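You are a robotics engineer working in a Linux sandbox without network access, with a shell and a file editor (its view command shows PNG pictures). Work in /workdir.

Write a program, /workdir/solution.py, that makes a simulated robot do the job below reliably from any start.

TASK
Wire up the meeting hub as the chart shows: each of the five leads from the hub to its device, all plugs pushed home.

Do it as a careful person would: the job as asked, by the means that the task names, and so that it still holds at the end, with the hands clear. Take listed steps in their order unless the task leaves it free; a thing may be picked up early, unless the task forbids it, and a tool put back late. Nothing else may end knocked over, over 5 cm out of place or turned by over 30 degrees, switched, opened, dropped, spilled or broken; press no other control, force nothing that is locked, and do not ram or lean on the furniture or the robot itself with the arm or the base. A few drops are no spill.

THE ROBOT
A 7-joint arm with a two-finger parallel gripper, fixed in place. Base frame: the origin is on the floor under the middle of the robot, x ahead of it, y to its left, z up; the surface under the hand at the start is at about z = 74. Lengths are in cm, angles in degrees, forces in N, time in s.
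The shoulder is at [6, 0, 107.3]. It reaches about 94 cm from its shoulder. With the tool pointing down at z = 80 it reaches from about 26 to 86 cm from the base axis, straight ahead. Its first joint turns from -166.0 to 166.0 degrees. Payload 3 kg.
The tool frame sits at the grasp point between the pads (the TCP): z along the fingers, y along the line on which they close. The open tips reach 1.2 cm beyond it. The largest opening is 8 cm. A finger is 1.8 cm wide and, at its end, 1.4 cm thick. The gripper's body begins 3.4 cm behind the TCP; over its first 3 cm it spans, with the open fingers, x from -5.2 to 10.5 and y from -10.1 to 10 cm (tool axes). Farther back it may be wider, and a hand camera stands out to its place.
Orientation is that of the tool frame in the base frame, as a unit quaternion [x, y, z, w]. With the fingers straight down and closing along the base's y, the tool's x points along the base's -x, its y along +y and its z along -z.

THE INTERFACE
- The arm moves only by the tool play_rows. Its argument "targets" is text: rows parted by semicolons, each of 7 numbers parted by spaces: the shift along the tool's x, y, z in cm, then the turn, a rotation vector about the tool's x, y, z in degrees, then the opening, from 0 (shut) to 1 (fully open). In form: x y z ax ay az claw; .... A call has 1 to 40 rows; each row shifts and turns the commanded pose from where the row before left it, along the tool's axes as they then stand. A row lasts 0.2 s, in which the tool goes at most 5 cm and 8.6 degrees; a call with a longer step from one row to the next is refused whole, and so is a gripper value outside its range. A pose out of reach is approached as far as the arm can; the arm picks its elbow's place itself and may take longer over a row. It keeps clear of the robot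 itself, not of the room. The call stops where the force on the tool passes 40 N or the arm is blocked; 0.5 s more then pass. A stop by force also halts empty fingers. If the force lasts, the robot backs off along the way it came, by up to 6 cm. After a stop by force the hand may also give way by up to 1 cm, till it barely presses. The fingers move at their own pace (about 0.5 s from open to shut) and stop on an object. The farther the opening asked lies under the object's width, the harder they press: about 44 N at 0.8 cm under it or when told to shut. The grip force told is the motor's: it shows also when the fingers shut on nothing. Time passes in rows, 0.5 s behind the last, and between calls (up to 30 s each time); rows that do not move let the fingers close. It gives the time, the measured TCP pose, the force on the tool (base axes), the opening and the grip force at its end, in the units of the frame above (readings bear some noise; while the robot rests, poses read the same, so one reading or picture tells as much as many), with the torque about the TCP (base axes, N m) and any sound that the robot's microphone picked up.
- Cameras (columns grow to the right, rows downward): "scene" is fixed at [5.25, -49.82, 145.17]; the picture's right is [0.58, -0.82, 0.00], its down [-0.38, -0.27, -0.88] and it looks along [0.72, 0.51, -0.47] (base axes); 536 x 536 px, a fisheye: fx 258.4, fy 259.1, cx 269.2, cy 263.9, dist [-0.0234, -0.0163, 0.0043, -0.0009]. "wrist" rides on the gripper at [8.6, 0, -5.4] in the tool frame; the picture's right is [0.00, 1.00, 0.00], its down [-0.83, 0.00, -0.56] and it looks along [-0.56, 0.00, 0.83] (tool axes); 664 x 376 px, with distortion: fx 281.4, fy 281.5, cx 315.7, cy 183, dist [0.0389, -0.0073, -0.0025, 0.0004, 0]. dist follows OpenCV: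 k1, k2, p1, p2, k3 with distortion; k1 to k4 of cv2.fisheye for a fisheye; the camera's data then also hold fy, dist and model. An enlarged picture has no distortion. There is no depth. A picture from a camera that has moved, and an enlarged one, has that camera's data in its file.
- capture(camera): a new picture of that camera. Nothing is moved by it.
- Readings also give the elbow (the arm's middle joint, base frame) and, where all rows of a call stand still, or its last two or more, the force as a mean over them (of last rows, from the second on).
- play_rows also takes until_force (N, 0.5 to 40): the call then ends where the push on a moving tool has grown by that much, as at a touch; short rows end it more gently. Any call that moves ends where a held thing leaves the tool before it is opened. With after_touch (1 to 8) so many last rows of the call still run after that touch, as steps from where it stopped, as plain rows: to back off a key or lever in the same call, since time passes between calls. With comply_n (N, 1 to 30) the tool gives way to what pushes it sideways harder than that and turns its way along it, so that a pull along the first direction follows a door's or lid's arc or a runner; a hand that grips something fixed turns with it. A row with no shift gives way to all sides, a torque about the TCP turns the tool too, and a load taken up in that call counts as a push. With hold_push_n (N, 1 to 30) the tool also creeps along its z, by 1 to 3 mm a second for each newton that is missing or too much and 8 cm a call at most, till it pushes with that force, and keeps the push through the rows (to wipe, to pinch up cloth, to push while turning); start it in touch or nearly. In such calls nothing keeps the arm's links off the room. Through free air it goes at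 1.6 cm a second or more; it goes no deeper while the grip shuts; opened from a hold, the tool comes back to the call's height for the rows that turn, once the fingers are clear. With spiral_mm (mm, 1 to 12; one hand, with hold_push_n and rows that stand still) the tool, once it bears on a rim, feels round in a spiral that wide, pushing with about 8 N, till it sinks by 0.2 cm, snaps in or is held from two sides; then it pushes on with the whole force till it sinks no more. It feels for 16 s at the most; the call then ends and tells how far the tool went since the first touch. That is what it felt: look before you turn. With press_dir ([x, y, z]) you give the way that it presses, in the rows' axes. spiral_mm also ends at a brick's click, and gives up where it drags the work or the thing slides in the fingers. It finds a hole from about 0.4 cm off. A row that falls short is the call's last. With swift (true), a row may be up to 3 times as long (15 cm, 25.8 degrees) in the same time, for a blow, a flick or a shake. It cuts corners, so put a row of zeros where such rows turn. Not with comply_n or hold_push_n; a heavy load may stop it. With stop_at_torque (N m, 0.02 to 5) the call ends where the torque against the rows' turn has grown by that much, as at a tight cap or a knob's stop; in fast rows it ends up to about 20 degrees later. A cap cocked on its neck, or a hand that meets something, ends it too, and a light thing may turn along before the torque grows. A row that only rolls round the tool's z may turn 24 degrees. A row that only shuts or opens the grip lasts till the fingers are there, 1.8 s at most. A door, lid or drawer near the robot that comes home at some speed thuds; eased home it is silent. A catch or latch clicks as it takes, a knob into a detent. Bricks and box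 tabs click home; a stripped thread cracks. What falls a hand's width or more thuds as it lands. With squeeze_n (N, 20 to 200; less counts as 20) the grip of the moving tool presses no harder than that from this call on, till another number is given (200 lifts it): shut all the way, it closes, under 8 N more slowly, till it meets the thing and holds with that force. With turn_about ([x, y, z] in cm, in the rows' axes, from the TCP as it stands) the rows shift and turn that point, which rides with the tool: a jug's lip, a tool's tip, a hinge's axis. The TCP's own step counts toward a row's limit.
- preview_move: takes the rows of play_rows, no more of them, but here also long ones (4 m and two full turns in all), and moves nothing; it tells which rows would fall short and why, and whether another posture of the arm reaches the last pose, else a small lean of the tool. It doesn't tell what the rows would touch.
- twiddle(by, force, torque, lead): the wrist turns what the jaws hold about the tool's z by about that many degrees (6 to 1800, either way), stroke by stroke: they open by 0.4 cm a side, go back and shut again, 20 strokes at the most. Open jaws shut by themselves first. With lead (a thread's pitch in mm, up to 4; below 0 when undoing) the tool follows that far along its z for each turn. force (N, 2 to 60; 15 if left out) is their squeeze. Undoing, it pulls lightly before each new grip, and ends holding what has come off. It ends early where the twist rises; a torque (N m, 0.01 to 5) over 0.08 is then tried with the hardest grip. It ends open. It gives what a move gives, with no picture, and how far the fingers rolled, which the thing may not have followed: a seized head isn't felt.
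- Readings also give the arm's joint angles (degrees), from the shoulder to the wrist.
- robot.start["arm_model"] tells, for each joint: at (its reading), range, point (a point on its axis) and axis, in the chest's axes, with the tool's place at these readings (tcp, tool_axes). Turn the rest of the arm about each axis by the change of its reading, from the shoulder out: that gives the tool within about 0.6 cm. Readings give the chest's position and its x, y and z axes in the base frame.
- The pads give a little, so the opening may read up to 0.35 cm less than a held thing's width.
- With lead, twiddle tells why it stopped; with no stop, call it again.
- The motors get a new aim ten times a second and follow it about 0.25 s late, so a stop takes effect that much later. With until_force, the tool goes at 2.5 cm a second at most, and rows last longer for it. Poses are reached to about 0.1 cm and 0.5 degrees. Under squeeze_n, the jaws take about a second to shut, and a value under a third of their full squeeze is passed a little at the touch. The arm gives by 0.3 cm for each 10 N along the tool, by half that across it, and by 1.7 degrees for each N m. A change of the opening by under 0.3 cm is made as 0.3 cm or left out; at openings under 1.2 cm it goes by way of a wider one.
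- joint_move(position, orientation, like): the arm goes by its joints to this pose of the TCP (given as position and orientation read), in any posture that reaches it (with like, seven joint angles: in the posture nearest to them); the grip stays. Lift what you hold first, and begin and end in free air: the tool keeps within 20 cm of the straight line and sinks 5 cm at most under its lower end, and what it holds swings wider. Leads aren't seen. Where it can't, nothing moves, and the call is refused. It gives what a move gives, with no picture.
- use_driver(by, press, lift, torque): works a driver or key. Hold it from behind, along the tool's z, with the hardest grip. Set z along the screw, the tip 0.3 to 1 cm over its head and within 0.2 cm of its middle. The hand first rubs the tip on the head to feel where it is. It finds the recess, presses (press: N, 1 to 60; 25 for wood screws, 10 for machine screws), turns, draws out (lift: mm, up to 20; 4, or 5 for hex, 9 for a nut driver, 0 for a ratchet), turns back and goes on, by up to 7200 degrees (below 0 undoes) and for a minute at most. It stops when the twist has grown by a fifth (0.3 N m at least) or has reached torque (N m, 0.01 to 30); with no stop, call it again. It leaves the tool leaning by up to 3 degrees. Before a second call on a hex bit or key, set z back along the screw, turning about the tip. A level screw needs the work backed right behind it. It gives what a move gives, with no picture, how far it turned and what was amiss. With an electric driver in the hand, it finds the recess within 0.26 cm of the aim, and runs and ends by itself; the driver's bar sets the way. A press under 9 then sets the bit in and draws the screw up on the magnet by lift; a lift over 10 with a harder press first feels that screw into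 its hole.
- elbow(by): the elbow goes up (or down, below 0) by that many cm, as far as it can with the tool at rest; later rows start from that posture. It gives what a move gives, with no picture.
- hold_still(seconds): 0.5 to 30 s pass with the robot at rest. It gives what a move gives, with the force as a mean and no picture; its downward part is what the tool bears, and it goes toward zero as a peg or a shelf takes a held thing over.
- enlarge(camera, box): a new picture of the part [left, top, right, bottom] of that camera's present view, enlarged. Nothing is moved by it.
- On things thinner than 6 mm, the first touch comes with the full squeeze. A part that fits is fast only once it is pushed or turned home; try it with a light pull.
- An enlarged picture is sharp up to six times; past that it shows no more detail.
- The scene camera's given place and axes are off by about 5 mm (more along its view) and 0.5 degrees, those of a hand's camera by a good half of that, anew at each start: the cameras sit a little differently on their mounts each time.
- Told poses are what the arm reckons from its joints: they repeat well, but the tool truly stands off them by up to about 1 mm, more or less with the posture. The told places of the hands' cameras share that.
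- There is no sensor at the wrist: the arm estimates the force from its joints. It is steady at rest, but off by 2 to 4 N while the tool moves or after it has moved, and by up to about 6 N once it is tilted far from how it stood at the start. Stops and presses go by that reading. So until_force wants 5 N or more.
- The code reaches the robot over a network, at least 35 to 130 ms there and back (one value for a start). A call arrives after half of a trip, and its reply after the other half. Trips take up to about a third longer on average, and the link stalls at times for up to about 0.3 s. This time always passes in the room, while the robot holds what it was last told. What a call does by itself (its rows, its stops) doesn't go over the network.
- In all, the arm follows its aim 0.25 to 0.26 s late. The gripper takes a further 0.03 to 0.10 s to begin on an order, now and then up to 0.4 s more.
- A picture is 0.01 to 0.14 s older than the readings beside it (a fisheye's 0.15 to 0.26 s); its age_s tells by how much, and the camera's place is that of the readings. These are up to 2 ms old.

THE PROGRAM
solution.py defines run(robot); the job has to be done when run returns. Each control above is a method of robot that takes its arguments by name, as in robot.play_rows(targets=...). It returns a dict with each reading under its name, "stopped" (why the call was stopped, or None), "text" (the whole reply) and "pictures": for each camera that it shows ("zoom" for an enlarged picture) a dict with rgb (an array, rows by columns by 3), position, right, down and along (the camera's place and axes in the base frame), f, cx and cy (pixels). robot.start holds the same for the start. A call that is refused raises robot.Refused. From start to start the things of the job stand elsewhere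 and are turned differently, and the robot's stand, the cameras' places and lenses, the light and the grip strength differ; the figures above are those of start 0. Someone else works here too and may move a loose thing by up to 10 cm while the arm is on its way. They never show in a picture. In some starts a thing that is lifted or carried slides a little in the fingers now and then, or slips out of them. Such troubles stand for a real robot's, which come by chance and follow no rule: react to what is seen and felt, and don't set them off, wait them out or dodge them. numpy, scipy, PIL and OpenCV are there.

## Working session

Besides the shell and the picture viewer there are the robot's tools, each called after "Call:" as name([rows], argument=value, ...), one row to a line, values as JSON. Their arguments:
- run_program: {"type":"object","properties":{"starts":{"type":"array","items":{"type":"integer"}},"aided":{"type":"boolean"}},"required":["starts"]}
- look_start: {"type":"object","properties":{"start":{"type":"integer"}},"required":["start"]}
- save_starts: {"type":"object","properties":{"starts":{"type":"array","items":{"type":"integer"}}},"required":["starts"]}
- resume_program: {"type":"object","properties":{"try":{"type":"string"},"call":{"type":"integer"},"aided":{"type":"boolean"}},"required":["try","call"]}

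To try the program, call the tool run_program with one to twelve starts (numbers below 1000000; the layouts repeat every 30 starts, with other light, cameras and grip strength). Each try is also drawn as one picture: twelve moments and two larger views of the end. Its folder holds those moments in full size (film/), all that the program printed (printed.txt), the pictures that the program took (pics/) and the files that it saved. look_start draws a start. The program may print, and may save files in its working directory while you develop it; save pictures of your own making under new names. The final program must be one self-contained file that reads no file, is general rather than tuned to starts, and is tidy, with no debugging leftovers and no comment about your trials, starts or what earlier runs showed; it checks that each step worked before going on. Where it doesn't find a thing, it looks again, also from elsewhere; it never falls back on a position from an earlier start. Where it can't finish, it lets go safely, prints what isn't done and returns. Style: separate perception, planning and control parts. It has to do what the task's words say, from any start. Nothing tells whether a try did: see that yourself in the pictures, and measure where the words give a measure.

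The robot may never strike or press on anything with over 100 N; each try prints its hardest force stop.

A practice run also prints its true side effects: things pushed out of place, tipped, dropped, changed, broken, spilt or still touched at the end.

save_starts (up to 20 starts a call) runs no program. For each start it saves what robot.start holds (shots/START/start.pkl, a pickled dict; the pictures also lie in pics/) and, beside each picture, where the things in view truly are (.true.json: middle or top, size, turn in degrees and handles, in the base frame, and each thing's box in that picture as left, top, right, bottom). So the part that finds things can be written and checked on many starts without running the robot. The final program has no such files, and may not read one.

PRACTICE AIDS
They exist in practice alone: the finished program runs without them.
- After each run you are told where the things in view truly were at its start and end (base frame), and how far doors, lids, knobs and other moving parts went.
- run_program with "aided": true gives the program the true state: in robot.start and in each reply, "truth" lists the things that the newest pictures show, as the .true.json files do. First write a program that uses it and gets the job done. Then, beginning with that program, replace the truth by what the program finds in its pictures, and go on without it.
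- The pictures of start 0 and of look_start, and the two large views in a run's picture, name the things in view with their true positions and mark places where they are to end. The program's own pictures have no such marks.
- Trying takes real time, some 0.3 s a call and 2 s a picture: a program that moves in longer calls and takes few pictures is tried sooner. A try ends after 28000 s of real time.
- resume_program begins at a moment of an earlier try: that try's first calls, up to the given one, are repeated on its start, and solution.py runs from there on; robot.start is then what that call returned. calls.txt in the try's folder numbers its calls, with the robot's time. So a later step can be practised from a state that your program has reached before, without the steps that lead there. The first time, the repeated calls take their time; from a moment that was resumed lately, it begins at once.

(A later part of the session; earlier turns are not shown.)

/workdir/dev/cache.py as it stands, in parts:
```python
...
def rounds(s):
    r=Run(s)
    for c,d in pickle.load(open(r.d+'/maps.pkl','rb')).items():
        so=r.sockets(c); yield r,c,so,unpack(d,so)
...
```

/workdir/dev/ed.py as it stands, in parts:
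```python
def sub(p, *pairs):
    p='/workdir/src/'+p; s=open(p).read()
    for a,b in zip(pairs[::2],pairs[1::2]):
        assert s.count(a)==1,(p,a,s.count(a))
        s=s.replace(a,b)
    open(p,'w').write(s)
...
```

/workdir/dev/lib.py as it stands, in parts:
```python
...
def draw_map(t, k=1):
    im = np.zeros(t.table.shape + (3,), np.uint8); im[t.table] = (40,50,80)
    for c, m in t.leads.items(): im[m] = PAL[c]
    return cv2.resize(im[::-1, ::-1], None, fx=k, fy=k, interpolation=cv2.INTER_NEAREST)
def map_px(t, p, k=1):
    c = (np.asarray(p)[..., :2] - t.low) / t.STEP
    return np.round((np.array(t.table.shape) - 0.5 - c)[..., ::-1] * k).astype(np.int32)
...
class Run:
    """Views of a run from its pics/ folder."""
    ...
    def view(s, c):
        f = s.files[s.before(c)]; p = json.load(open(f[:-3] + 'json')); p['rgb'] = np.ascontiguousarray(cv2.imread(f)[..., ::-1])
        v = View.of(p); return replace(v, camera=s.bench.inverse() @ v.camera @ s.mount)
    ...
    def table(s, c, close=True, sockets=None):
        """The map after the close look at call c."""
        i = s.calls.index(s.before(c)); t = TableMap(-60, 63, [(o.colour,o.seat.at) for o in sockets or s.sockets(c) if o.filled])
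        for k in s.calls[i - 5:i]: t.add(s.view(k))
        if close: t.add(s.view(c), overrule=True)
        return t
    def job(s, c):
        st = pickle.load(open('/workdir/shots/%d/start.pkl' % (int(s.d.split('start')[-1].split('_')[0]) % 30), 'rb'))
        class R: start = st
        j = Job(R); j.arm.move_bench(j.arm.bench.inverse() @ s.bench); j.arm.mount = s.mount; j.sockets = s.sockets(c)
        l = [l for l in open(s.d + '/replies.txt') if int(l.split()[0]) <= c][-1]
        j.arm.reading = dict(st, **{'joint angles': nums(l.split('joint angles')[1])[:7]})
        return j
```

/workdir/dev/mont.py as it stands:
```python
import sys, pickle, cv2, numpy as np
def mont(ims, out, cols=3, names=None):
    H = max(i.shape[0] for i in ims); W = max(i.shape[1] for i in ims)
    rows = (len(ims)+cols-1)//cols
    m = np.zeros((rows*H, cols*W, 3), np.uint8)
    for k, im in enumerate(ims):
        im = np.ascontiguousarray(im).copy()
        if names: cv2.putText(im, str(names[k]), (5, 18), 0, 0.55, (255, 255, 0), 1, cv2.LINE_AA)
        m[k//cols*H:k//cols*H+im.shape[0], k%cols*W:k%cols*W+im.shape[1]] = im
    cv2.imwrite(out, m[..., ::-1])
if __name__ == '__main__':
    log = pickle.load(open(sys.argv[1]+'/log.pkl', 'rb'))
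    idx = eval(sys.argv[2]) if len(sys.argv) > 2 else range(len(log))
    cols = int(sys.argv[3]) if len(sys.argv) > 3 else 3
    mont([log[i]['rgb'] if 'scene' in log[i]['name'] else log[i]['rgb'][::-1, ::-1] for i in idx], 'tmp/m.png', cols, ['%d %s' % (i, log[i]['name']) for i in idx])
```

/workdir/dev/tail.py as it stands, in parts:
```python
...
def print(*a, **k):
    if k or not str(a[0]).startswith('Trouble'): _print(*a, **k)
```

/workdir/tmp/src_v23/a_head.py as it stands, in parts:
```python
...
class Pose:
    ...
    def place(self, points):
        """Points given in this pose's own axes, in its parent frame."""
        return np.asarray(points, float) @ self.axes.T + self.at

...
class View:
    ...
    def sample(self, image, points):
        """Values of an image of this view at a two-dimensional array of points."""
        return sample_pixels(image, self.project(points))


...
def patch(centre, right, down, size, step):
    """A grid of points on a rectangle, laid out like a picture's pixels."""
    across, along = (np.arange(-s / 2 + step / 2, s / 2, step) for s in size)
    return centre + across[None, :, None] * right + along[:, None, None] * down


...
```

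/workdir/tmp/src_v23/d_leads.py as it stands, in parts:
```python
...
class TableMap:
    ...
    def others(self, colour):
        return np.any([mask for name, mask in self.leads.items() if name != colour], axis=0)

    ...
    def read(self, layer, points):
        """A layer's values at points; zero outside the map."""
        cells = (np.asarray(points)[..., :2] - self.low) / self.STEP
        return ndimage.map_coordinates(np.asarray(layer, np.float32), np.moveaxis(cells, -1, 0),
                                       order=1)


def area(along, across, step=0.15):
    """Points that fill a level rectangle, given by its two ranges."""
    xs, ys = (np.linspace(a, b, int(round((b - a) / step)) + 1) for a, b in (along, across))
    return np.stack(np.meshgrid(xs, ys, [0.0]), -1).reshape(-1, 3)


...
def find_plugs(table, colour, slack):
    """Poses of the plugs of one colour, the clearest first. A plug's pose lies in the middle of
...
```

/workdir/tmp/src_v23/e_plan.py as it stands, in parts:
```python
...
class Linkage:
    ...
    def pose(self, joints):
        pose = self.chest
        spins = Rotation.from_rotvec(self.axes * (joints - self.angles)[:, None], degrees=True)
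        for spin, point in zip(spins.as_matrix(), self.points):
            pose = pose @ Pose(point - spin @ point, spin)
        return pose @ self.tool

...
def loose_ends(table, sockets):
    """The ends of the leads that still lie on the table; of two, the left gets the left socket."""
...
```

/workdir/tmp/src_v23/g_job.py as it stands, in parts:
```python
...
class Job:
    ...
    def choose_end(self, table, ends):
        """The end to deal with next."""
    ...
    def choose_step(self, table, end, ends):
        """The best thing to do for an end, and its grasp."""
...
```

View /workdir/tmp/m.png

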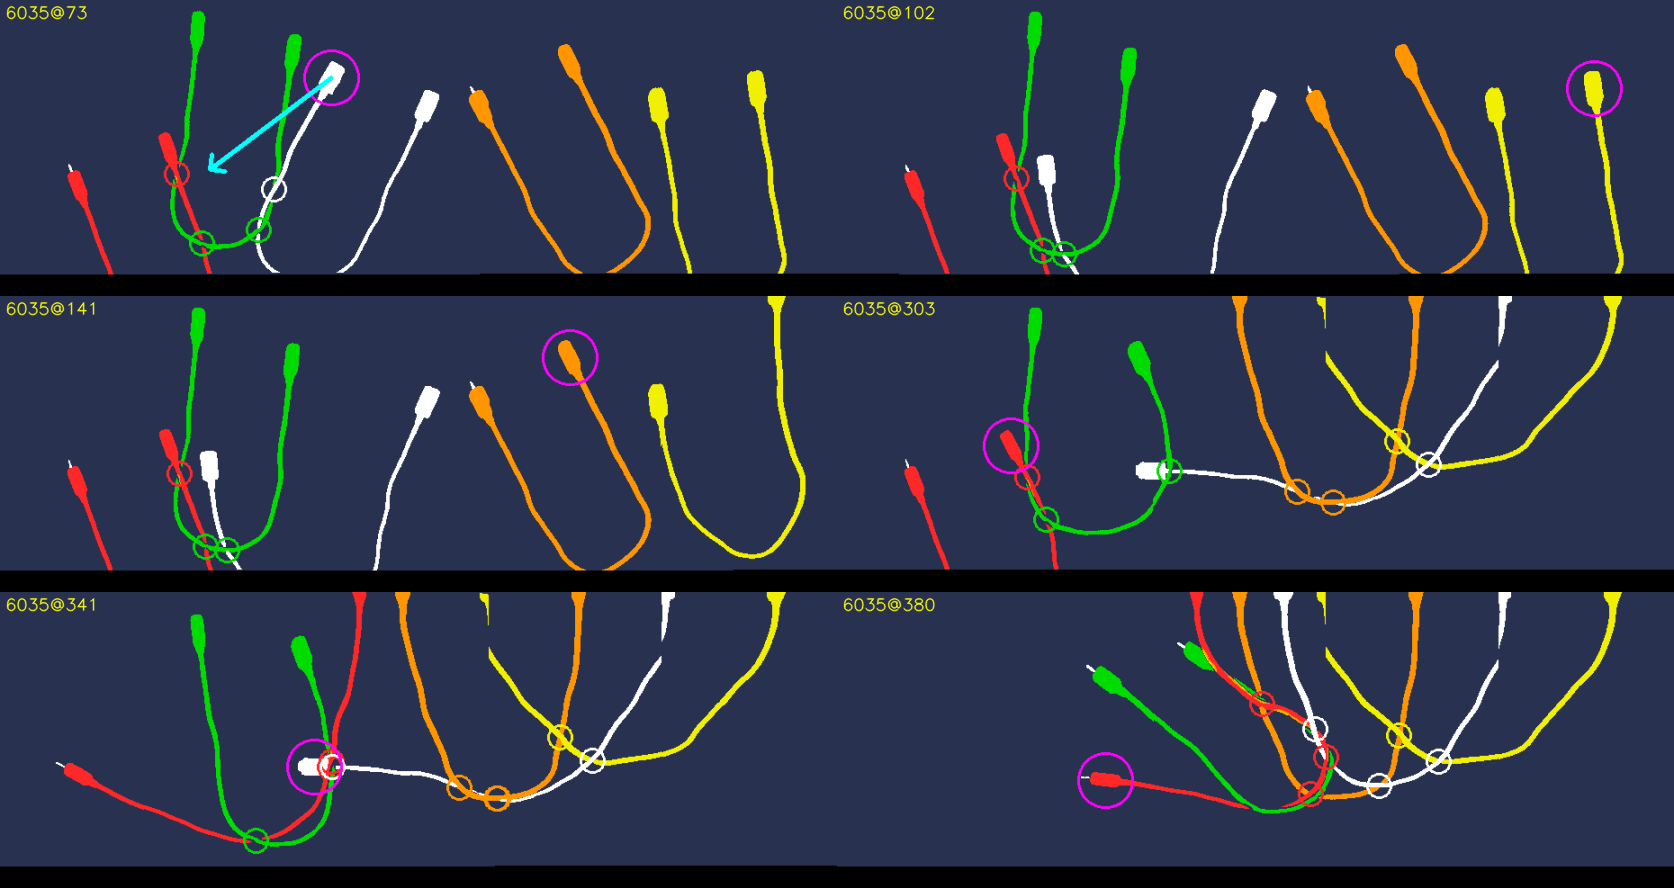

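```bash
cd /workdir; cat src/d_leads.py | sed -n 1,215p; sed -n 305,332p src/e_plan.py
```

```text
# ======================================================================================
# Perception: leads and plugs
# ======================================================================================

def sort_colours(rgb, seen):
    """Masks of the bare table and of each lead's colour in a picture of the table top.

    Colours are taken relative to the table round about, which cancels shadows and colour cast.
    """
    rgb = rgb.astype(np.float32) + 1
    relative = rgb / np.median(rgb[seen], axis=0).astype(np.float32)
    light = relative.mean(axis=2)
    bare = seen & (np.ptp(relative, axis=2) < 0.22 * light) & (light > 0.4) & (light < 1.7)
    weight = cv2.blur(bare.astype(np.float32), (41, 41)) + 1e-3
    relative /= ((cv2.blur(light * bare, (41, 41)) + 1e-3) / weight)[..., None]
    hue, chroma, peak = hue_of(relative), np.ptp(relative, axis=2), relative.max(axis=2)
    white = (relative.min(axis=2) > 1.15) & (peak > 1.6) & (chroma < 0.55 * peak)
    warm = ~white & (chroma > 0.65) & (chroma > 0.45 * peak)
    masks = {"red": warm & (hue > -20) & (hue <= 13),
             "orange": warm & (hue > 13) & (hue <= 30),
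             "yellow": warm & (hue > 30) & (hue <= 60),
             "green": (chroma > 0.27) & (hue > 80) & (hue < 150),
             "white": white}
    return bare, {colour: mask & seen for colour, mask in masks.items()}


def without_specks(mask, least_cells):
    _, labels, stats, _ = cv2.connectedComponentsWithStats(mask.astype(np.uint8))
    return mask & (stats[:, cv2.CC_STAT_AREA] >= least_cells)[labels]


def disc(radius):
    return cv2.getStructuringElement(cv2.MORPH_ELLIPSE, (2 * radius + 1, 2 * radius + 1))


def morphed(mask, operation, radius):
    return cv2.morphologyEx(mask.astype(np.uint8), operation, disc(radius)).astype(bool)


def without_glints(masks):
    """The leads' masks, with small spots of another colour given to the lead they lie on."""
    solid = {colour: without_specks(mask, 80) for colour, mask in masks.items()}
    spots = np.any([masks[colour] & ~solid[colour] for colour in masks], axis=0)
    glints = {colour: spots & morphed(solid[colour], cv2.MORPH_CLOSE, 6) for colour in masks}
    anywhere = np.any(list(glints.values()), axis=0)
    return {colour: (mask & ~anywhere) | glints[colour] for colour, mask in masks.items()}


def beside_fingers(view, points):
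    """Which points the open fingers don't hide."""
    q = view.camera.local(points)
    return (q[..., 1] < 0.24 * q[..., 2]) | (np.abs(q[..., 0]) < 0.3 * q[..., 2])


class TableMap:
    """The table before the sockets as seen from above, with a mask for each lead."""

    STEP = 0.1
    HEIGHT = 0.5        # of the plane that the pictures are laid on
    OVERHANG = 12.0     # so far from a seated plug, its cord hangs higher than a loose plug

    def __init__(self, right, left, seats, depth=33.0):
        """`seats` are the colours and places of the plugs that sit in sockets."""
        self.low, self.seats = np.array([-depth, right]), seats
        xs, ys = np.arange(-depth, -0.15, self.STEP), np.arange(right, left, self.STEP)
        self.points = np.stack(np.meshgrid(xs, ys, [self.HEIGHT], indexing="ij"), -1)[:, :, 0]
        shape = self.points.shape[:2]
        self.aside = np.full(shape, np.inf)     # how far from the side each cell was seen
        self.bare, self.table = np.zeros(shape, bool), np.zeros(shape, bool)
        self.leads = {colour: np.zeros(shape, bool) for colour in COLOURS}
        self.hanging = np.zeros(shape, bool)    # the leads where they are above the table

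    def add(self, view, overrule=False):
        """Take what a view shows more squarely than those before it, or all that it shows."""
        seen = view.sees(self.points) & beside_fingers(view, self.points)
        aside = np.abs(self.points[..., 1] - view.camera.at[1])
        better = seen & (overrule | (aside < self.aside))
        if not better.any():
            return
        bare, masks = sort_colours(view.sample(view.rgb, self.points), seen)
        self.aside[better], self.bare[better] = aside[better], bare[better]
        cells = np.argwhere(without_specks(morphed(self.bare, cv2.MORPH_OPEN, 3), 400))
        if len(cells):
            self.table = cv2.fillConvexPoly(np.zeros(seen.shape, np.uint8), cv2.convexHull(
                cells[:, ::-1].astype(np.int32)), 1).astype(bool)
        for colour, mask in without_glints(masks).items():
            self.leads[colour][better] = without_specks(mask & self.table, 12)[better]
        self.hanging[:] = False
        for colour, seat in self.seats:
            self.hanging |= self._hanging_from(colour, seat)

    def _hanging_from(self, colour, seat):
        apart = np.hypot(self.points[..., 0] - seat[0], self.points[..., 1] - seat[1])
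        lead = self.leads[colour] & (apart < self.OVERHANG)
        _, labels = cv2.connectedComponents(
            np.uint8(morphed(lead, cv2.MORPH_DILATE, 8) | (apart < 1)))
        return lead & (labels == labels.flat[np.argmin(apart)])

    def others(self, colour):
        return np.any([mask for name, mask in self.leads.items() if name != colour], axis=0)

    def uppermost(self, colours, place):
        """Of two leads that cross at a place, the one on top: it is seen there in one piece."""
        around = patch(place, X, Y, (1.7, 1.7), self.STEP)

        def largest_piece(colour):
            mask = np.uint8(self.read(self.leads[colour], around) > 0.5) & disc(8)
            return cv2.connectedComponentsWithStats(mask)[2][1:, cv2.CC_STAT_AREA].max(initial=0)

        return max(colours, key=largest_piece)

    def read(self, layer, points):
        """A layer's values at points; zero outside the map."""
        cells = (np.asarray(points)[..., :2] - self.low) / self.STEP
        return ndimage.map_coordinates(np.asarray(layer, np.float32), np.moveaxis(cells, -1, 0),
                                       order=1)


def area(along, across, step=0.15):
    """Points that fill a level rectangle, given by its two ranges."""
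    xs, ys = (np.linspace(a, b, int(round((b - a) / step)) + 1) for a, b in (along, across))
    return np.stack(np.meshgrid(xs, ys, [0.0]), -1).reshape(-1, 3)


def mirrored(points):
    return np.vstack([points, points * [1, -1, 1]])


def plug_template(kind, slack):
    """Points round the middle of a plug's body, and what its colour counts at each."""
    half, side = BODY_LENGTH / 2, kind.width / 2
    parts = [(area((-half + 0.1, half - 0.1), (-side + 0.1, side - 0.1), 0.25), 1.0),
             (mirrored(area((-half, half), (side + slack / 2, side + slack / 2 + 0.3), 0.3)), -0.6),
             (area((half + slack, half + slack + 0.9), (-side, side), 0.3), -0.6),
             (mirrored(area((-half - slack - 0.5, -half - slack), (0.6, side + 0.1), 0.2)), -0.15),
             (area((-half - 2.0, -half - 0.4), (0, 0), 0.2), 0.2)]
    return (np.vstack([points for points, _ in parts]),
            np.concatenate([np.full(len(points), w / len(points)) for points, w in parts]))


def find_plugs(table, colour, slack):
    """Poses of the plugs of one colour, the clearest first. A plug's pose lies in the middle of
    its body, with x toward the tip. `slack` allows for the slant of the pictures."""
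    kind, own, others = LEADS[colour], table.leads[colour], table.others(colour)
    points, weights = plug_template(kind, slack)
    covered = others & morphed(own, cv2.MORPH_CLOSE, 5)
    layer = cv2.GaussianBlur(np.float32(own | covered), (0, 0), 1.0)
    thick = cv2.blur(layer, (11, 11)) > 0.72

    def scores(places, heading):
        return table.read(layer, places[..., None, :] + points @ turn(Z, heading).T) @ weights

    places, headings, plugs = table.points[::2, ::2][thick[::2, ::2]], np.arange(0, 360, 10), []
    rough = np.array([scores(places, heading) for heading in headings])
    while len(plugs) < 3 and rough.size and rough.max() > 0.6:
        row, column = np.unravel_index(np.argmax(rough), rough.shape)
        start = np.r_[places[column, :2], headings[row]]
        best = minimize(lambda n: -scores(np.r_[n[:2], 0], n[2]), start, method="Nelder-Mead",
                        options={"initial_simplex": start + np.diag([0.2, 0.2, 5, 0])[:, :3],
                                 "xatol": 0.02, "fatol": 1e-3})
        if -best.fun > 0.78:
            plugs.append(Pose(np.r_[best.x[:2], kind.height / 2], turn(Z, best.x[2])))
        for tried, radius in ((start, 0.5), (best.x, 1.3)):
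            rough[:, np.linalg.norm(places[:, :2] - tried[:2], axis=1) < radius] = 0
    return [plug for i, plug in enumerate(plugs)
            if not any(np.all(np.abs(p.local(plug.at)[:2]) < (3, 1)) for p in plugs[:i])]


class Cord:
    """Follows one lead on a map: straight on at crossings, under other leads, over short gaps."""

    STRIDE = 0.25

    def __init__(self, table, colour):
        self.table, self.mask = table, without_specks(table.leads[colour], 40)
        self.own, others = (np.minimum(cv2.GaussianBlur(np.float32(mask), (0, 0), 2.0) / 0.7, 1)
                            for mask in (self.mask, table.others(colour)))
        self.likely = np.maximum(self.own, 0.5 * others)

    def follow(self, place, heading):
        """Points along the lead, from a place on it onward."""
        kinks, bends = np.reshape(np.meshgrid(range(-24, 25, 6), range(-28, 29, 4)), (2, -1, 1))
        turns = kinks + bends * self.STRIDE * np.arange(14)
        way = [place * [1, 1, 0]]
        for _ in range(130):
            angles = np.radians(heading + turns)
            arcs = way[-1] + self.STRIDE * np.cumsum(
                np.stack([np.cos(angles), np.sin(angles), 0 * angles], axis=-1), axis=1)
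            best = np.argmax(self.table.read(self.likely, arcs).mean(axis=1, keepdims=True)
                             - np.abs(kinks) / 250 - np.abs(bends) / 200)
            if self.table.read(self.own, arcs[best, 1:]).max() < 0.5:
                break
            way.append(arcs[best, 1])
            heading += turns[best, 1]
        return np.array(way)

    def strands(self):
        """The separate stretches of the lead, each from end to end."""
        cells, strands = self.table.points[::2, ::2][self.mask[::2, ::2]] * [1, 1, 0], []
        while len(cells):
            around = cells[np.linalg.norm(cells - cells[0], axis=1) < 1.3]
            middle = around.mean(axis=0)
            heading = heading_of(np.linalg.svd(around - middle)[2][0])
            way = np.vstack([self.follow(middle, heading + 180)[:0:-1],
                             self.follow(middle, heading)])
            covered = KDTree(np.vstack([way, cells[0]])).query(cells)[0] < 1.3
            if covered.sum() > 45:
                strands.append(way)
            cells = cells[~covered]
        return strands

    def tips(self):
        """The places where the lead ends or is lost from sight."""
    plug, colour, width = end.plug, end.socket.colour, end.socket.kind.width
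    own, others = table.leads[colour], table.others(colour)
    in_line = np.abs(plug.local(table.points)[..., 1]) < width / 2 + 0.3
    cords = np.float32(others | (own & ~in_line))
    hanging = cords * table.hanging
    bodies = np.float32(morphed(own | others, cv2.MORPH_OPEN, 5) & ~in_line)
    lying_over = cords_across(table, plug, colour)
    covered, grasps = len(lying_over) > 8, []
    slide_back = 5.5 - lying_over.min() if covered else 1.0
    for hold, twist, (margin, tightness) in product(holds, (0, -8, 8, -16, 16, -24, 24),
                                                    ((0.8, 0.0), (0.55, 0.1), (0.35, 0.5))):
        rear, front = finger_span(hold.lean, 1.1)
        along, heading = BODY_LENGTH / 2 - hold.setback, wrapped(plug.heading + twist)
        if np.sum((lying_over > along + rear - 0.1) & (lying_over < along + front + 0.1)) > 4:
            continue
        foot = Pose(plug.place([along, 0, 0]) * [1, 1, 0], turn(Z, heading))
        half = (width / 2 + margin) / np.cos(np.radians(twist)) + abs(twist) / 45
        swept = foot.place(mirrored(area((rear - 0.2, front + 0.2),
                                         (width / 2, half + FINGER_THICKNESS + 0.15))))
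        gap = CORD_WIDTH if table.read(cords, swept).sum() > 2 else 0.0
        pose = Pose(foot.at + Z * (finger_height(hold.lean) + gap), hand_axes(heading, hold.lean))
        if (abs(heading) < 115 and intrusion(pose) < -0.5 and table.read(bodies, swept).sum() < 2
                and not meets_seated_lead(table, hanging, foot, hold.lean, half)):
            cost = (hold.cost + abs(twist) / 16 + tightness + 2.0 * (gap > 0) + 1.0 * covered
                    + max(abs(heading) - 60, 0) / 40)
            grasps.append(Grasp(pose, 2 * half, cost, gap, slide_back, hold))
    return sorted(grasps, key=lambda grasp: grasp.cost)
```

```bash
cd /workdir/dev; cat > t30.py <<'EOF'
from lib import *
r=Run('6035'); ims=[];names=[]
for c,p in ((586,(-4.5,9.4)),(640,(-4,8.7)),(692,(-4,8.8)),(803,(-5.4,7.7)),(861,(-5.4,7.7)),(944,(-7.5,19)),(969,(-7.5,19)),(341,(-19.5,12))):
    v=r.view(c); pts=patch(np.array([p[0],p[1],0.6]),-Y,-X,(9,9),0.022)
    ims.append(np.uint8(v.sample(v.rgb,pts))); names.append(str(c))
mont(ims,'/workdir/tmp/m.png',4,names)
EOF
python t30.py; grep -h "fingers closed to" /workdir/runs/0[12][0-9]_*/printed.txt /workdir/runs/03*/printed.txt | sed 's/Trouble with the //; s/ lead at.*closed to//; s/ cm.*//' | sort | uniq -c
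```

```text
      1 orange 1.5
      2 red 0.0
      1 yellow 1.63
```

View /workdir/tmp/m.png

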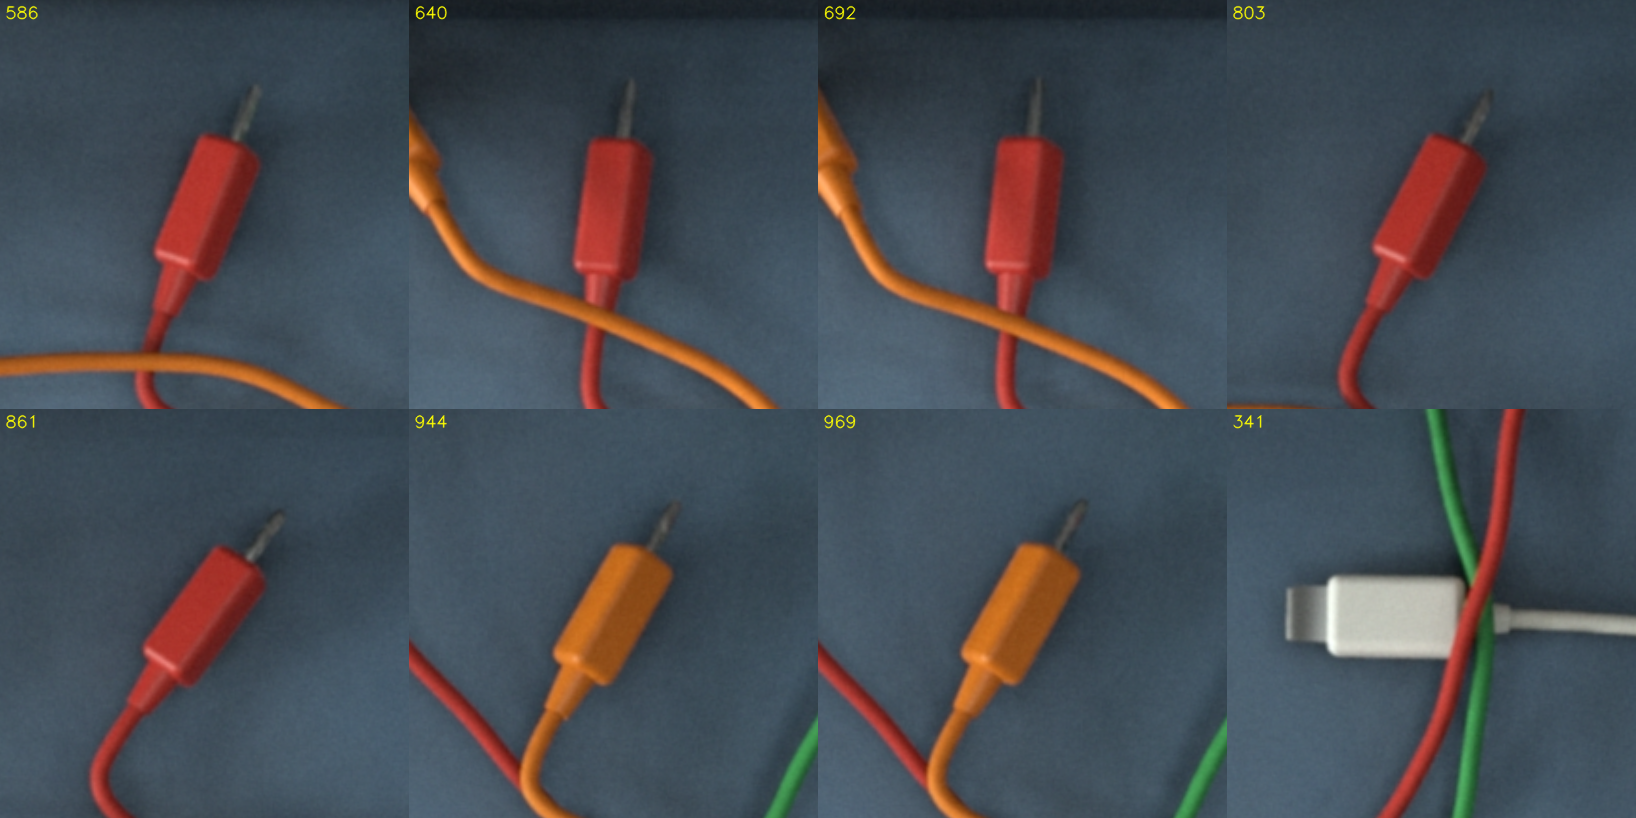

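```bash
cd /workdir; sed -n 215,305p src/d_leads.py; grep -n "class PlugKind" -A28 src/a_head.py; grep -h "fingers closed to" /workdir/runs/0[12][0-9]_*/notes.txt /workdir/runs/03*/notes.txt | sed 's/.*closed to//; s/ cm.*//' | sort | uniq -c
```

```text
        """The places where the lead ends or is lost from sight."""
        strands, tips = self.strands(), []
        for way in strands:
            for tip in way[[0, -1]]:
                passed = [point for other in strands if other is not way for point in other[8:-8]]
                if all(np.linalg.norm(tip - point) > 1.5 for point in passed + tips):
                    tips.append(tip)
        return tips

    def way_from(self, place, plug=None):
        """Points along the lead from a plug, or from the part nearest to `place`, onward."""
        if plug:
            return self.follow(place, plug.heading + 180)
        way = min(self.strands(), key=lambda s: KDTree(s).query(place)[0], default=place[None])
        nearest = KDTree(way).query(place)[1]
        return max(way[nearest:], way[nearest::-1], key=len)


def plug_corners(kind):
    """Points on the rounded corners of a plug's body, in the plug's own axes."""
    radius = 0.24
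    signs = np.array([[x, y, z] for x in (-1, 1) for y in (-1, 1) for z in (-1, 1)])
    ball = np.array([turn(Z, a) @ turn(Y, -b) @ X for a, b in product((0, 30, 60, 90), repeat=2)])
    core = np.array([BODY_LENGTH, kind.width, kind.height]) / 2 - radius
    return (signs[:, None] * (core + radius * ball)).reshape(-1, 3)


def colour_image(view, colour):
    """An image that is bright where a view shows one lead's colour."""
    red, green, blue = np.moveaxis(cv2.GaussianBlur(np.float32(view.rgb), (0, 0), 0.8), 2, 0)
    if colour == "white":
        return np.sqrt(np.minimum(red, blue))
    lead = green - (red + blue) / 2 if colour == "green" else red - blue
    return 100 * np.maximum(lead, 0) / (red + green + blue + 35)


def fit_plug(view, image, kind, guess, spread):
    """Fit a plug's body to its outline. `spread` tells how far it may be from `guess`, in
    shifts along and turns about its own axes. Gives the pose and the share of outline found."""
    corners, pixels_per_cm = plug_corners(kind), view.focal[0] / view.camera.local(guess.at)[2]

    def outline(numbers):
        pixels = view.project((guess @ small_pose(numbers)).place(corners))
        ring = ConvexHull(pixels).vertices
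        ring = np.r_[ring, ring[0]]
        sides = np.diff(pixels[ring], axis=0)
        run = np.r_[0, np.cumsum(np.linalg.norm(sides, axis=1))]
        stations = np.linspace(0, run[-1], 120, endpoint=False)
        rim = np.column_stack([np.interp(stations, run, corners[ring, k]) for k in range(3)])

        def points(trial):
            return (guess @ small_pose(trial)).place(rim)

        tangents = sides[np.searchsorted(run, stations, side="right") - 1]
        return points, outward_normals(tangents, view.project(points(numbers)))

    numbers, share = fit_outline(view, image, outline, np.zeros(6), np.array(spread),
                                 np.maximum(np.array([0.18, 0.08, 0.04]) * pixels_per_cm, 3))
    return guess @ small_pose(numbers), share


def find_held_plug(views, colour, guess):
    """The pose of a plug between the fingers, which may have slid from `guess`; None if it isn't
    there. The views differ only in what is behind the plug, so what they share is the plug."""
    image, best = np.min([colour_image(view, colour) for view in views], axis=0), (None, 0.37)
    for slides in (product((0, -0.2, 0.2), (0,)),
                   product((0, -0.4, 0.4, -0.7), (0, -5, 5, -10, 10))):
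        for up, pitch in slides:
            plug, share = fit_plug(views[0], image, LEADS[colour],
                                   guess @ small_pose([0, 0, up, 0, pitch, 0]),
                                   [0.04, 0.2, 0.2, 0.7, 1.0, 0.7])
            score = share - 0.008 * abs(lean_for(plug) - lean_for(guess))
            best = max(best, (plug, score), key=lambda fit: fit[1])
        if best[1] > 0.52:
            break
    note('fit', round(best[1], 2))
    return best[0]


def gap_of_seated_plug(view, colour, seat):
    """How far a plug stands out of its socket, seen from above; None if no plug is there."""
    image, kind = colour_image(view, colour), LEADS[colour]
    fits = [fit_plug(view, image, kind, seat.shifted(-out * X), [0.4, 0.3, 0.05, 0.5, 0.5, 1.0])
            for out in np.arange(0, kind.tip, 0.3)]
    plug, share = max(fits, key=lambda fit: fit[1])
    top = patch(plug.at + kind.height / 2 * Z, X, Y, (BODY_LENGTH, 3 * kind.width), 0.1)
    left, middle, right = (np.median(part) for part in np.array_split(view.sample(image, top), 3))
    note('seated', colour, seat.local(plug.at).round(2), round(share, 2), np.round([left, middle, right], 1))
    if share > 0.5 and middle > 1.2 * max(left, right) + 1:
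        return -float(seat.local(plug.at)[0])
    return None
24:class PlugKind:
25-    width: float
26-    height: float
27-    tip: float          # length of the metal tip
28-    hole: tuple         # width and height of the socket's hole
29-
30-
31-JACK = PlugKind(1.2, 1.2, 1.4, (0.47, 0.47))
32-USB = PlugKind(1.7, 1.0, 0.9, (1.32, 0.57))
33-NETWORK = PlugKind(1.5, 1.3, 1.3, (1.29, 0.90))
34-LEADS = {"red": JACK, "orange": JACK, "green": JACK, "white": USB, "yellow": NETWORK}
35-COLOURS = list(LEADS)
36-
37-BODY_LENGTH = 3.0       # a plug's moulded body
38-CORD_WIDTH = 0.45
39-PLATE = (2.8, 2.0)      # the light plate round a socket
40-SOCKET_HEIGHT = 3.2     # above the table
41-TABLE_Z = 74.0          # in the base frame, roughly
42-
43-X, Y, Z = np.eye(3)
44-
45-
46-class Trouble(Exception):
47-    """A step did not work."""
48-
49-
50-class Caught(Trouble):
51-    """A force stopped the hand."""
52-
      2  0.0
      1  0.92
      1  0.94
      1  0.95
      1  1.39
      1  1.43
      1  1.45
      1  1.47
      1  1.49
      1  1.55
      1  1.63
      1  1.8
      1  1.81
```

```bash
cd /workdir; grep -E "step (plug_in|move_plug).* back ([5-9])" runs/0[12][0-9]_*/notes.txt runs/03*/notes.txt | sed 's/runs.//; s/.notes.txt//' | cut -c1-170 | awk -F: '$1>="018"' | head -70
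```

```text
018_start240:[430 660s] step move_plug 5.5 2.5 open 2.8 gap 0.0 back 7 Hold(lean=0, setback=1.5, cost=0.0) [-11.1   9.9   1.2] None 0
020_start276:[375 551s] step plug_in 3.8 3.8 open 3.1 gap 0.5 back 5 Hold(lean=28, setback=2.85, cost=0.8) [-22.3 -14.2   1.9] None 0
022_start336:[379 556s] step plug_in 3.8 3.8 open 3.1 gap 0.5 back 5 Hold(lean=28, setback=2.85, cost=0.8) [-22.4 -14.2   1.9] None 0
022_start358:[487 716s] step plug_in 3.3 3.3 open 3.1 gap 0.5 back 5 Hold(lean=28, setback=3.05, cost=0.3) [-13.9 -21.4   1.9] None 0
031_start6035:[341 536s] step plug_in 3.7 3.7 open 3.3 gap 0.5 back 7 Hold(lean=15, setback=2.1, cost=0.0) [-19.6  12.4   1.8] None 0
```

```bash
cd /workdir/dev; cat ed.py; cat > e40.py <<'EOF'
from ed import *
sub('e_plan.py', '''    covered, grasps = len(lying_over) > 8, []
    slide_back = 5.5 - lying_over.min() if covered else 1.0
''', '''    covered, grasps = len(lying_over) > 8, []
''')
sub('e_plan.py', '''            continue
        foot = Pose(plug.place([along, 0, 0])''', '''            continue
        hooked = np.sum(lying_over < along + rear) > 8      # such cords would be dragged along
        slide_back = 5.5 - lying_over.min() if covered and not hooked else 1.0
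        foot = Pose(plug.place([along, 0, 0])''')
sub('e_plan.py', '''                    + max(abs(heading) - 60, 0) / 40)''', '''                    + 9.0 * hooked + max(abs(heading) - 60, 0) / 40)''')
EOF
python e40.py; cat > t31.py <<'EOF'
from lib import *
ims=[];names=[]
for s,c in (('6035',341),('240',430),('276',375),('336',379),('358',487)):
    r=Run(s); j=r.job(c); t=r.table(c,False); ends=loose_ends(t,j.sockets); print('\n',s,c,end=' '); j.choose_end(t,ends)
    cur=r.cur; end=next(e for e in ends if str(e.socket)==str(cur))
    t=r.table(c); near=[p for p in find_plugs(t,cur.colour,0.25) if np.linalg.norm(p.at-end.place)<3]
    end=replace(end,place=near[0].at,plug=near[0]); j.attempts[end.socket]=1
    st,g=j.choose_step(t,end,ends)
    im=np.ascontiguousarray(draw_map(t)); cv2.circle(im,tuple(map(int,map_px(t,g.pose.at))),12,(255,0,255),2)
    if g.goal: cv2.arrowedLine(im,tuple(map(int,map_px(t,g.pose.at))),tuple(map(int,map_px(t,g.goal.at))),(0,255,255),2)
    ims.append(cv2.resize(im[:,150:1080],None,fx=.85,fy=.85,interpolation=cv2.INTER_AREA)); names.append(s)
mont(ims,'/workdir/tmp/m.png',2,names)
EOF
python t31.py
```

```text
def sub(p, *pairs):
    p='/workdir/src/'+p; s=open(p).read()
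    for a,b in zip(pairs[::2],pairs[1::2]):
        assert s.count(a)==1,(p,a,s.count(a))
        s=s.replace(a,b)
    open(p,'w').write(s)
def between(p, a, b, new):
    p='/workdir/src/'+p; s=open(p).read()
    i=s.index(a); j=s.index(b,i+1) if b else len(s)
    open(p,'w').write(s[:i]+new+s[j:])

 6035 341 tangle r<g- g<r- w<r+ w<o-+-+ o<y- g<w- y<w+ | rD 5.8 wH 13.0 gD 15.5 gH 23.6 | step plug_in 2.7 2.7 open 3.3 gap 0.5 back 1 Hold(lean=15, setback=2.1, cost=0.0) [-19.6  12.4   1.8] None 0 | 
 240 430 tangle r<g+ r<w- o<w+- o<y- y<w+ | wH 3.5 rD 5.6 | step drag_clear 7.2 4.2 open 1.5 gap 0.0 back 0 None [-12.3   6.4   1.2] [-22.1   3.6   1.2] 0 | 
 276 375 tangle g<r- o<w- w<y+ | yH 3.4 oD 4.5 yD 4.6 | step plug_in 3.8 3.8 open 3.1 gap 0.5 back 5 Hold(lean=28, setback=2.85, cost=0.8) [-22.3 -14.1   1.9] None 0 | Traceback (most recent call last):
  File "/workdir/dev/t31.py", line 4, in <module>
    r=Run(s); j=r.job(c); t=r.table(c,False); ends=loose_ends(t,j.sockets); print('\n',s,c,end=' '); j.choose_end(t,ends)
  File "/workdir/dev/lib.py", line 38, in __init__
    s.d = d = rundir(d); s.notes = open(d + '/notes.txt').read().splitlines()
                                   ~~~~^^^^^^^^^^^^^^^^^^
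FileNotFoundError: [Errno 2] No such file or directory: '/workdir/runs/024_start336/notes.txt'
```

View /workdir/tmp/m.png

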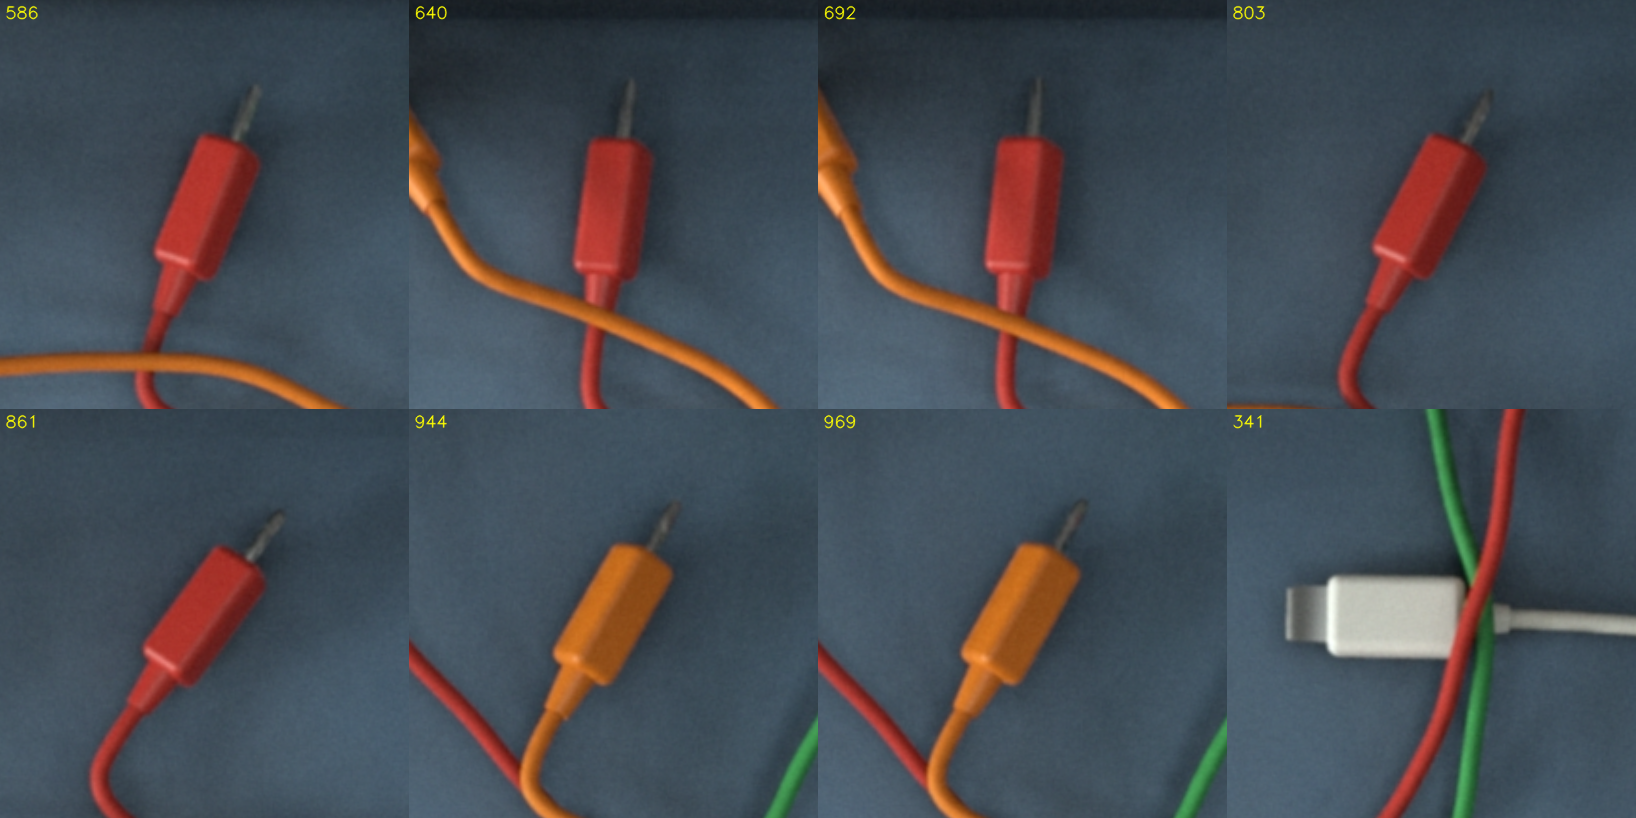

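```bash
cd /workdir/dev; cat > e41.py <<'EOF'
from ed import *
sub('e_plan.py', '''    covered, grasps = len(lying_over) > 8, []
''', '''    covered, grasps = len(lying_over) > 8, []
    neck_covered = table.read(others, plug.place(area((-3, -1.5), (0, 0)))).sum() > 2
''', '''        hooked = np.sum(lying_over < along + rear) > 8      # such cords would be dragged along
        slide_back = 5.5 - lying_over.min() if covered and not hooked else 1.0
''', '''        hooks_a_cord = neck_covered or np.sum(lying_over < along + rear) > 8
        slide_back = 5.5 - lying_over.min() if covered and not hooks_a_cord else 1.0
''', '9.0 * hooked', '9.0 * hooks_a_cord')
EOF
python e41.py; sed -i "s#('336',379)#('/workdir/runs/022_start336',379)#; s#('358',487)#('/workdir/runs/022_start358',487)#" t31.py; python t31.py
cat > t32.py <<'EOF'
from cache import *
def do(d):
    out=[]
    for k,(r,c,so,t) in enumerate(rounds(d)):
        for e in loose_ends(t,so):
            if e.plug and t.read(t.others(e.socket.colour), e.plug.place(area((-3,-1.5),(0,0)))).sum()>2:
                out.append((d[-9:],k,c,str(e.socket),'CHOSEN' if str(e.socket)==str(r.cur) else ''))
    return out
if __name__=='__main__':
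    cv2.setNumThreads(1)
    with Pool(2) as p:
        for o in p.imap(do,sum([sorted(glob.glob('/workdir/runs/%s_*'%a)) for a in sys.argv[1:]],[])):
            for l in o: print(*l)
EOF
echo; time python t32.py 029 031
```

```text
 6035 341 tangle r<g- g<r- w<r+ w<o-+-+ o<y- g<w- y<w+ | rD 5.8 wH 13.0 gD 15.5 gH 23.6 | step drag_clear 7.9 4.9 open 1.5 gap 0.0 back 0 None [-19.6   8.8   1.2] [-27.4   3.6   1.2] 0 | 
 240 430 tangle r<g+ r<w- o<w+- o<y- y<w+ | wH 3.5 rD 5.6 | step drag_clear 7.2 4.2 open 1.5 gap 0.0 back 0 None [-12.3   6.4   1.2] [-22.1   3.6   1.2] 0 | 
 276 375 tangle g<r- o<w- w<y+ | yH 3.4 oD 4.5 yD 4.6 | step plug_in 3.8 3.8 open 3.1 gap 0.5 back 5 Hold(lean=28, setback=2.85, cost=0.8) [-22.3 -14.1   1.9] None 0 | 
 /workdir/runs/022_start336 379 tangle g<r- o<w- w<y+ | yH 3.4 oD 4.5 yD 4.6 | step plug_in 3.8 3.8 open 3.1 gap 0.5 back 5 Hold(lean=28, setback=2.85, cost=0.8) [-22.4 -14.1   1.9] None 0 | 
 /workdir/runs/022_start358 487 tangle g<r- w<o+ y<o+- o<y- y<w+-+- | yD 3.6 | step plug_in 3.0 3.0 open 3.1 gap 0.5 back 5 Hold(lean=28, setback=2.85, cost=0.0) [-13.8 -21.5   1.9] None 0 | 
start6000 11 486 the green lead at its device CHOSEN
start6002 7 336 the white lead at its device 
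start6002 9 397 the white lead at its device CHOSEN
start6002 10 444 the white lead at the hub 
start6002 11 475 the white lead at the hub CHOSEN
start6005 4 222 the yellow lead at the hub 
start6005 5 261 the yellow lead at the hub 
start6005 7 342 the yellow lead at the hub 
start6005 8 385 the yellow lead at the hub 
start6005 9 425 the yellow lead at the hub 
start6049 11 502 the white lead at the hub 
start6003 2 153 the yellow lead at the hub 
start6003 3 195 the yellow lead at the hub 
start6003 4 236 the yellow lead at the hub 
start6003 5 277 the yellow lead at the hub 
start6003 6 319 the yellow lead at the hub 
start6003 7 359 the yellow lead at the hub 
start6003 8 395 the yellow lead at the hub 
start6007 1 115 the orange lead at the hub 
start6007 3 194 the orange lead at its device 
start6007 4 230 the orange lead at its device 
start6007 5 272 the orange lead at its device 
start6007 6 309 the orange lead at its device 
start6007 7 344 the orange lead at its device 
start6016 7 357 the red lead at its device 
start6026 2 154 the orange lead at its device 
start6026 11 468 the orange lead at the hub 
start6026 12 512 the orange lead at the hub CHOSEN
start6029 6 299 the green lead at the hub 
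start6035 5 263 the white lead at the hub 
start6035 7 341 the white lead at the hub CHOSEN
start6035 12 543 the red lead at the hub 
start6035 15 640 the red lead at the hub CHOSEN
start6035 15 640 the green lead at the hub 
start6035 16 666 the red lead at the hub CHOSEN
start6035 16 666 the green lead at the hub 
start6035 17 692 the red lead at the hub CHOSEN
start6035 17 692 the green lead at the hub 
start6035 18 718 the red lead at the hub 
start6035 18 718 the green lead at the hub 
start6035 19 764 the green lead at the hub CHOSEN
start6035 20 803 the green lead at the hub 
start6035 21 829 the green lead at the hub 
start6035 22 861 the green lead at the hub 
start6035 23 905 the green lead at the hub CHOSEN
real	0m23.188s
user	0m44.718s
sys	0m0.251s
```

View /workdir/tmp/m.png

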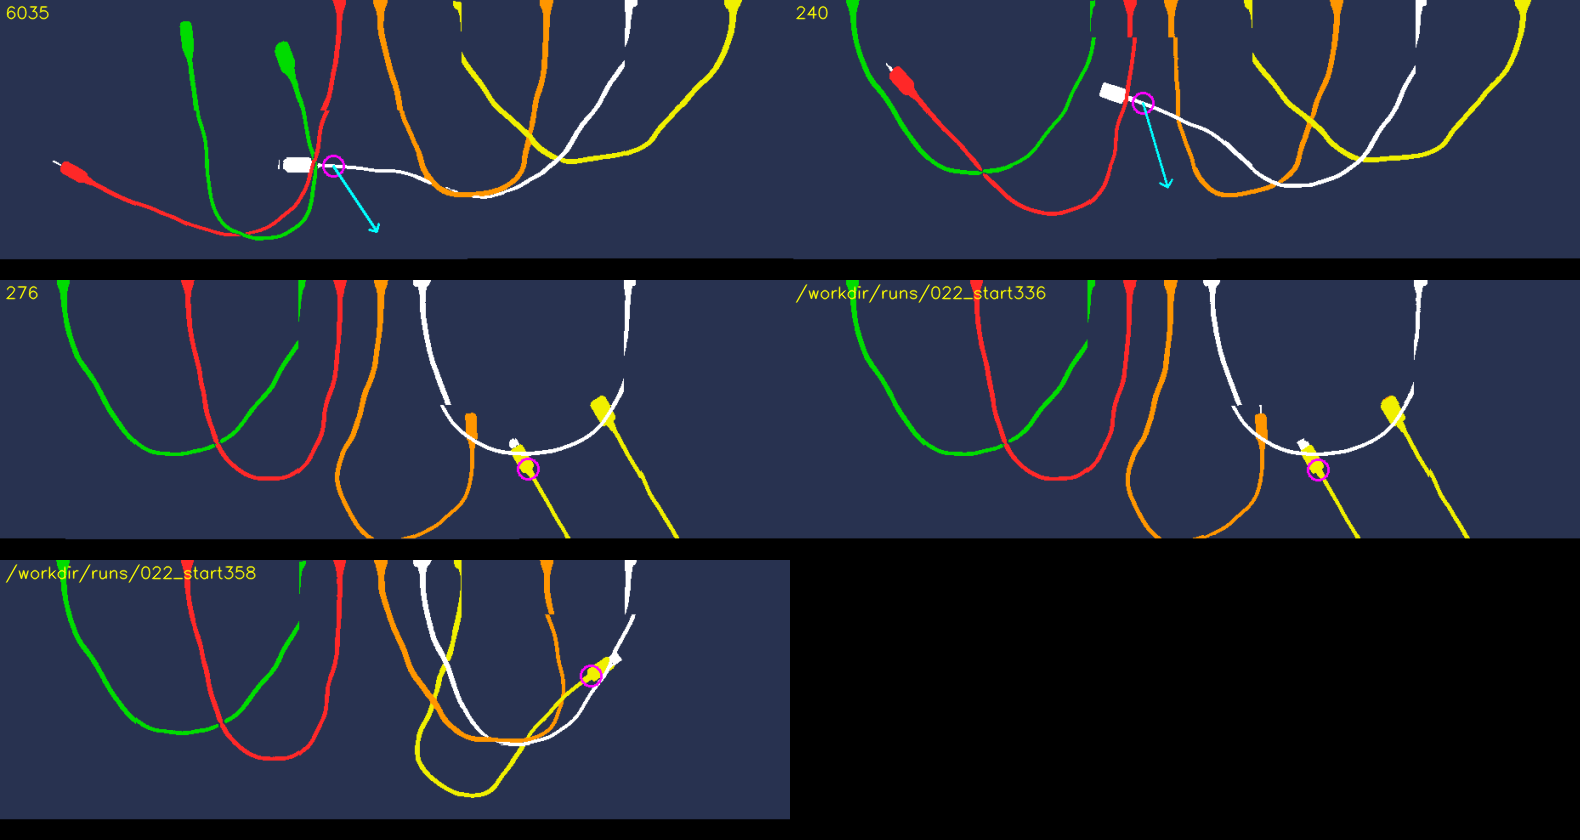

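```bash
cd /workdir/dev; sed "s#^for s,c in .*#for s,c in (('6000',486),('6002',397),('6002',475),('6026',512),('6035',640),('6035',905)):#; s#end=replace(end,place=near\[0\].at,plug=near\[0\])#end=replace(end,place=near[0].at,plug=near[0]) if near else replace(end,plug=None)#" t31.py > t33.py; python t33.py; echo; for a in "6000 486" "6002 397" "6002 475" "6026 512"; do set -- $a; grep -h "^\[$2 .*step" ../runs/0*_start$1/notes.txt; done
```

```text
 6000 486 tangle r<g- g<r- o<w- y<o+ y<w+ | gD 4.4 | step drag_clear 9.4 6.4 open 1.5 gap 0.0 back 0 None [-24.9  20.7   1.2] [-27.5   7.5   1.2] 0 | 
 6002 397 tangle g<r-+ w<r+ y<o+ w<g+- | wH 8.6 wD 12.9 gH 18.8 | step plug_in 0.0 0.0 open 3.3 gap 0.0 back 1 Hold(lean=28, setback=2.85, cost=0.0) [-21.5   8.6   1.5] None 0 | 
 6002 475 tangle w<r+ o<w+- y<o+ y<w+ | wH 1.5 gH 4.7 | step drag_clear 8.9 5.9 open 1.5 gap 0.0 back 0 None [-11.4   6.    1.2] [-27.7  -0.7   1.2] 0 | 
 6026 512 tangle r<g+ o<w+- o<y+- w<y- | oH 12.3 | step drag_clear 8.1 5.1 open 1.5 gap 0.0 back 0 None [-22.9 -14.8   1.2] [-29.5 -10.9   1.2] 0 | 
 6035 640 tangle r<o- g<r-+ w<r+ r<w+ g<o- o<w-+- o<y- w<g+ y<w+ | rH -2.6 oH 5.4 gH 22.5 | step drag_clear 8.6 5.6 open 1.5 gap 0.0 back 0 None [-16.9   3.4   1.2] [-28.9  13.1   1.2] 0 | 
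 6035 905 tangle r<o- g<r-+ w<r+ g<o- o<w+-+- o<y- w<g+ y<w+ | oH 12.3 gH 15.9 wH 22.9 | step plug_in 10.8 9.5 open 2.3 gap 0.0 back 1 Hold(lean=15, setback=1.7, cost=0.4) [-15.5  -0.3   1.4] None 0 | 
[486 762s] step drag_clear 9.4 6.4 open 1.5 gap 0.0 back 0 None [-24.9  20.7   1.2] [-27.4   7.5   1.2] 0
[397 582s] step plug_in 0.0 0.0 open 3.3 gap 0.0 back 1 Hold(lean=28, setback=2.85, cost=0.0) [-21.5   8.6   1.5] None 0
[475 719s] step drag_clear 8.9 5.9 open 1.5 gap 0.0 back 0 None [-11.4   6.1   1.2] [-27.7  -0.7   1.2] 0
[512 759s] step drag_clear 8.3 5.3 open 1.5 gap 0.0 back 0 None [-23.3 -14.9   1.2] [-30.  -10.9   1.2] 0
```

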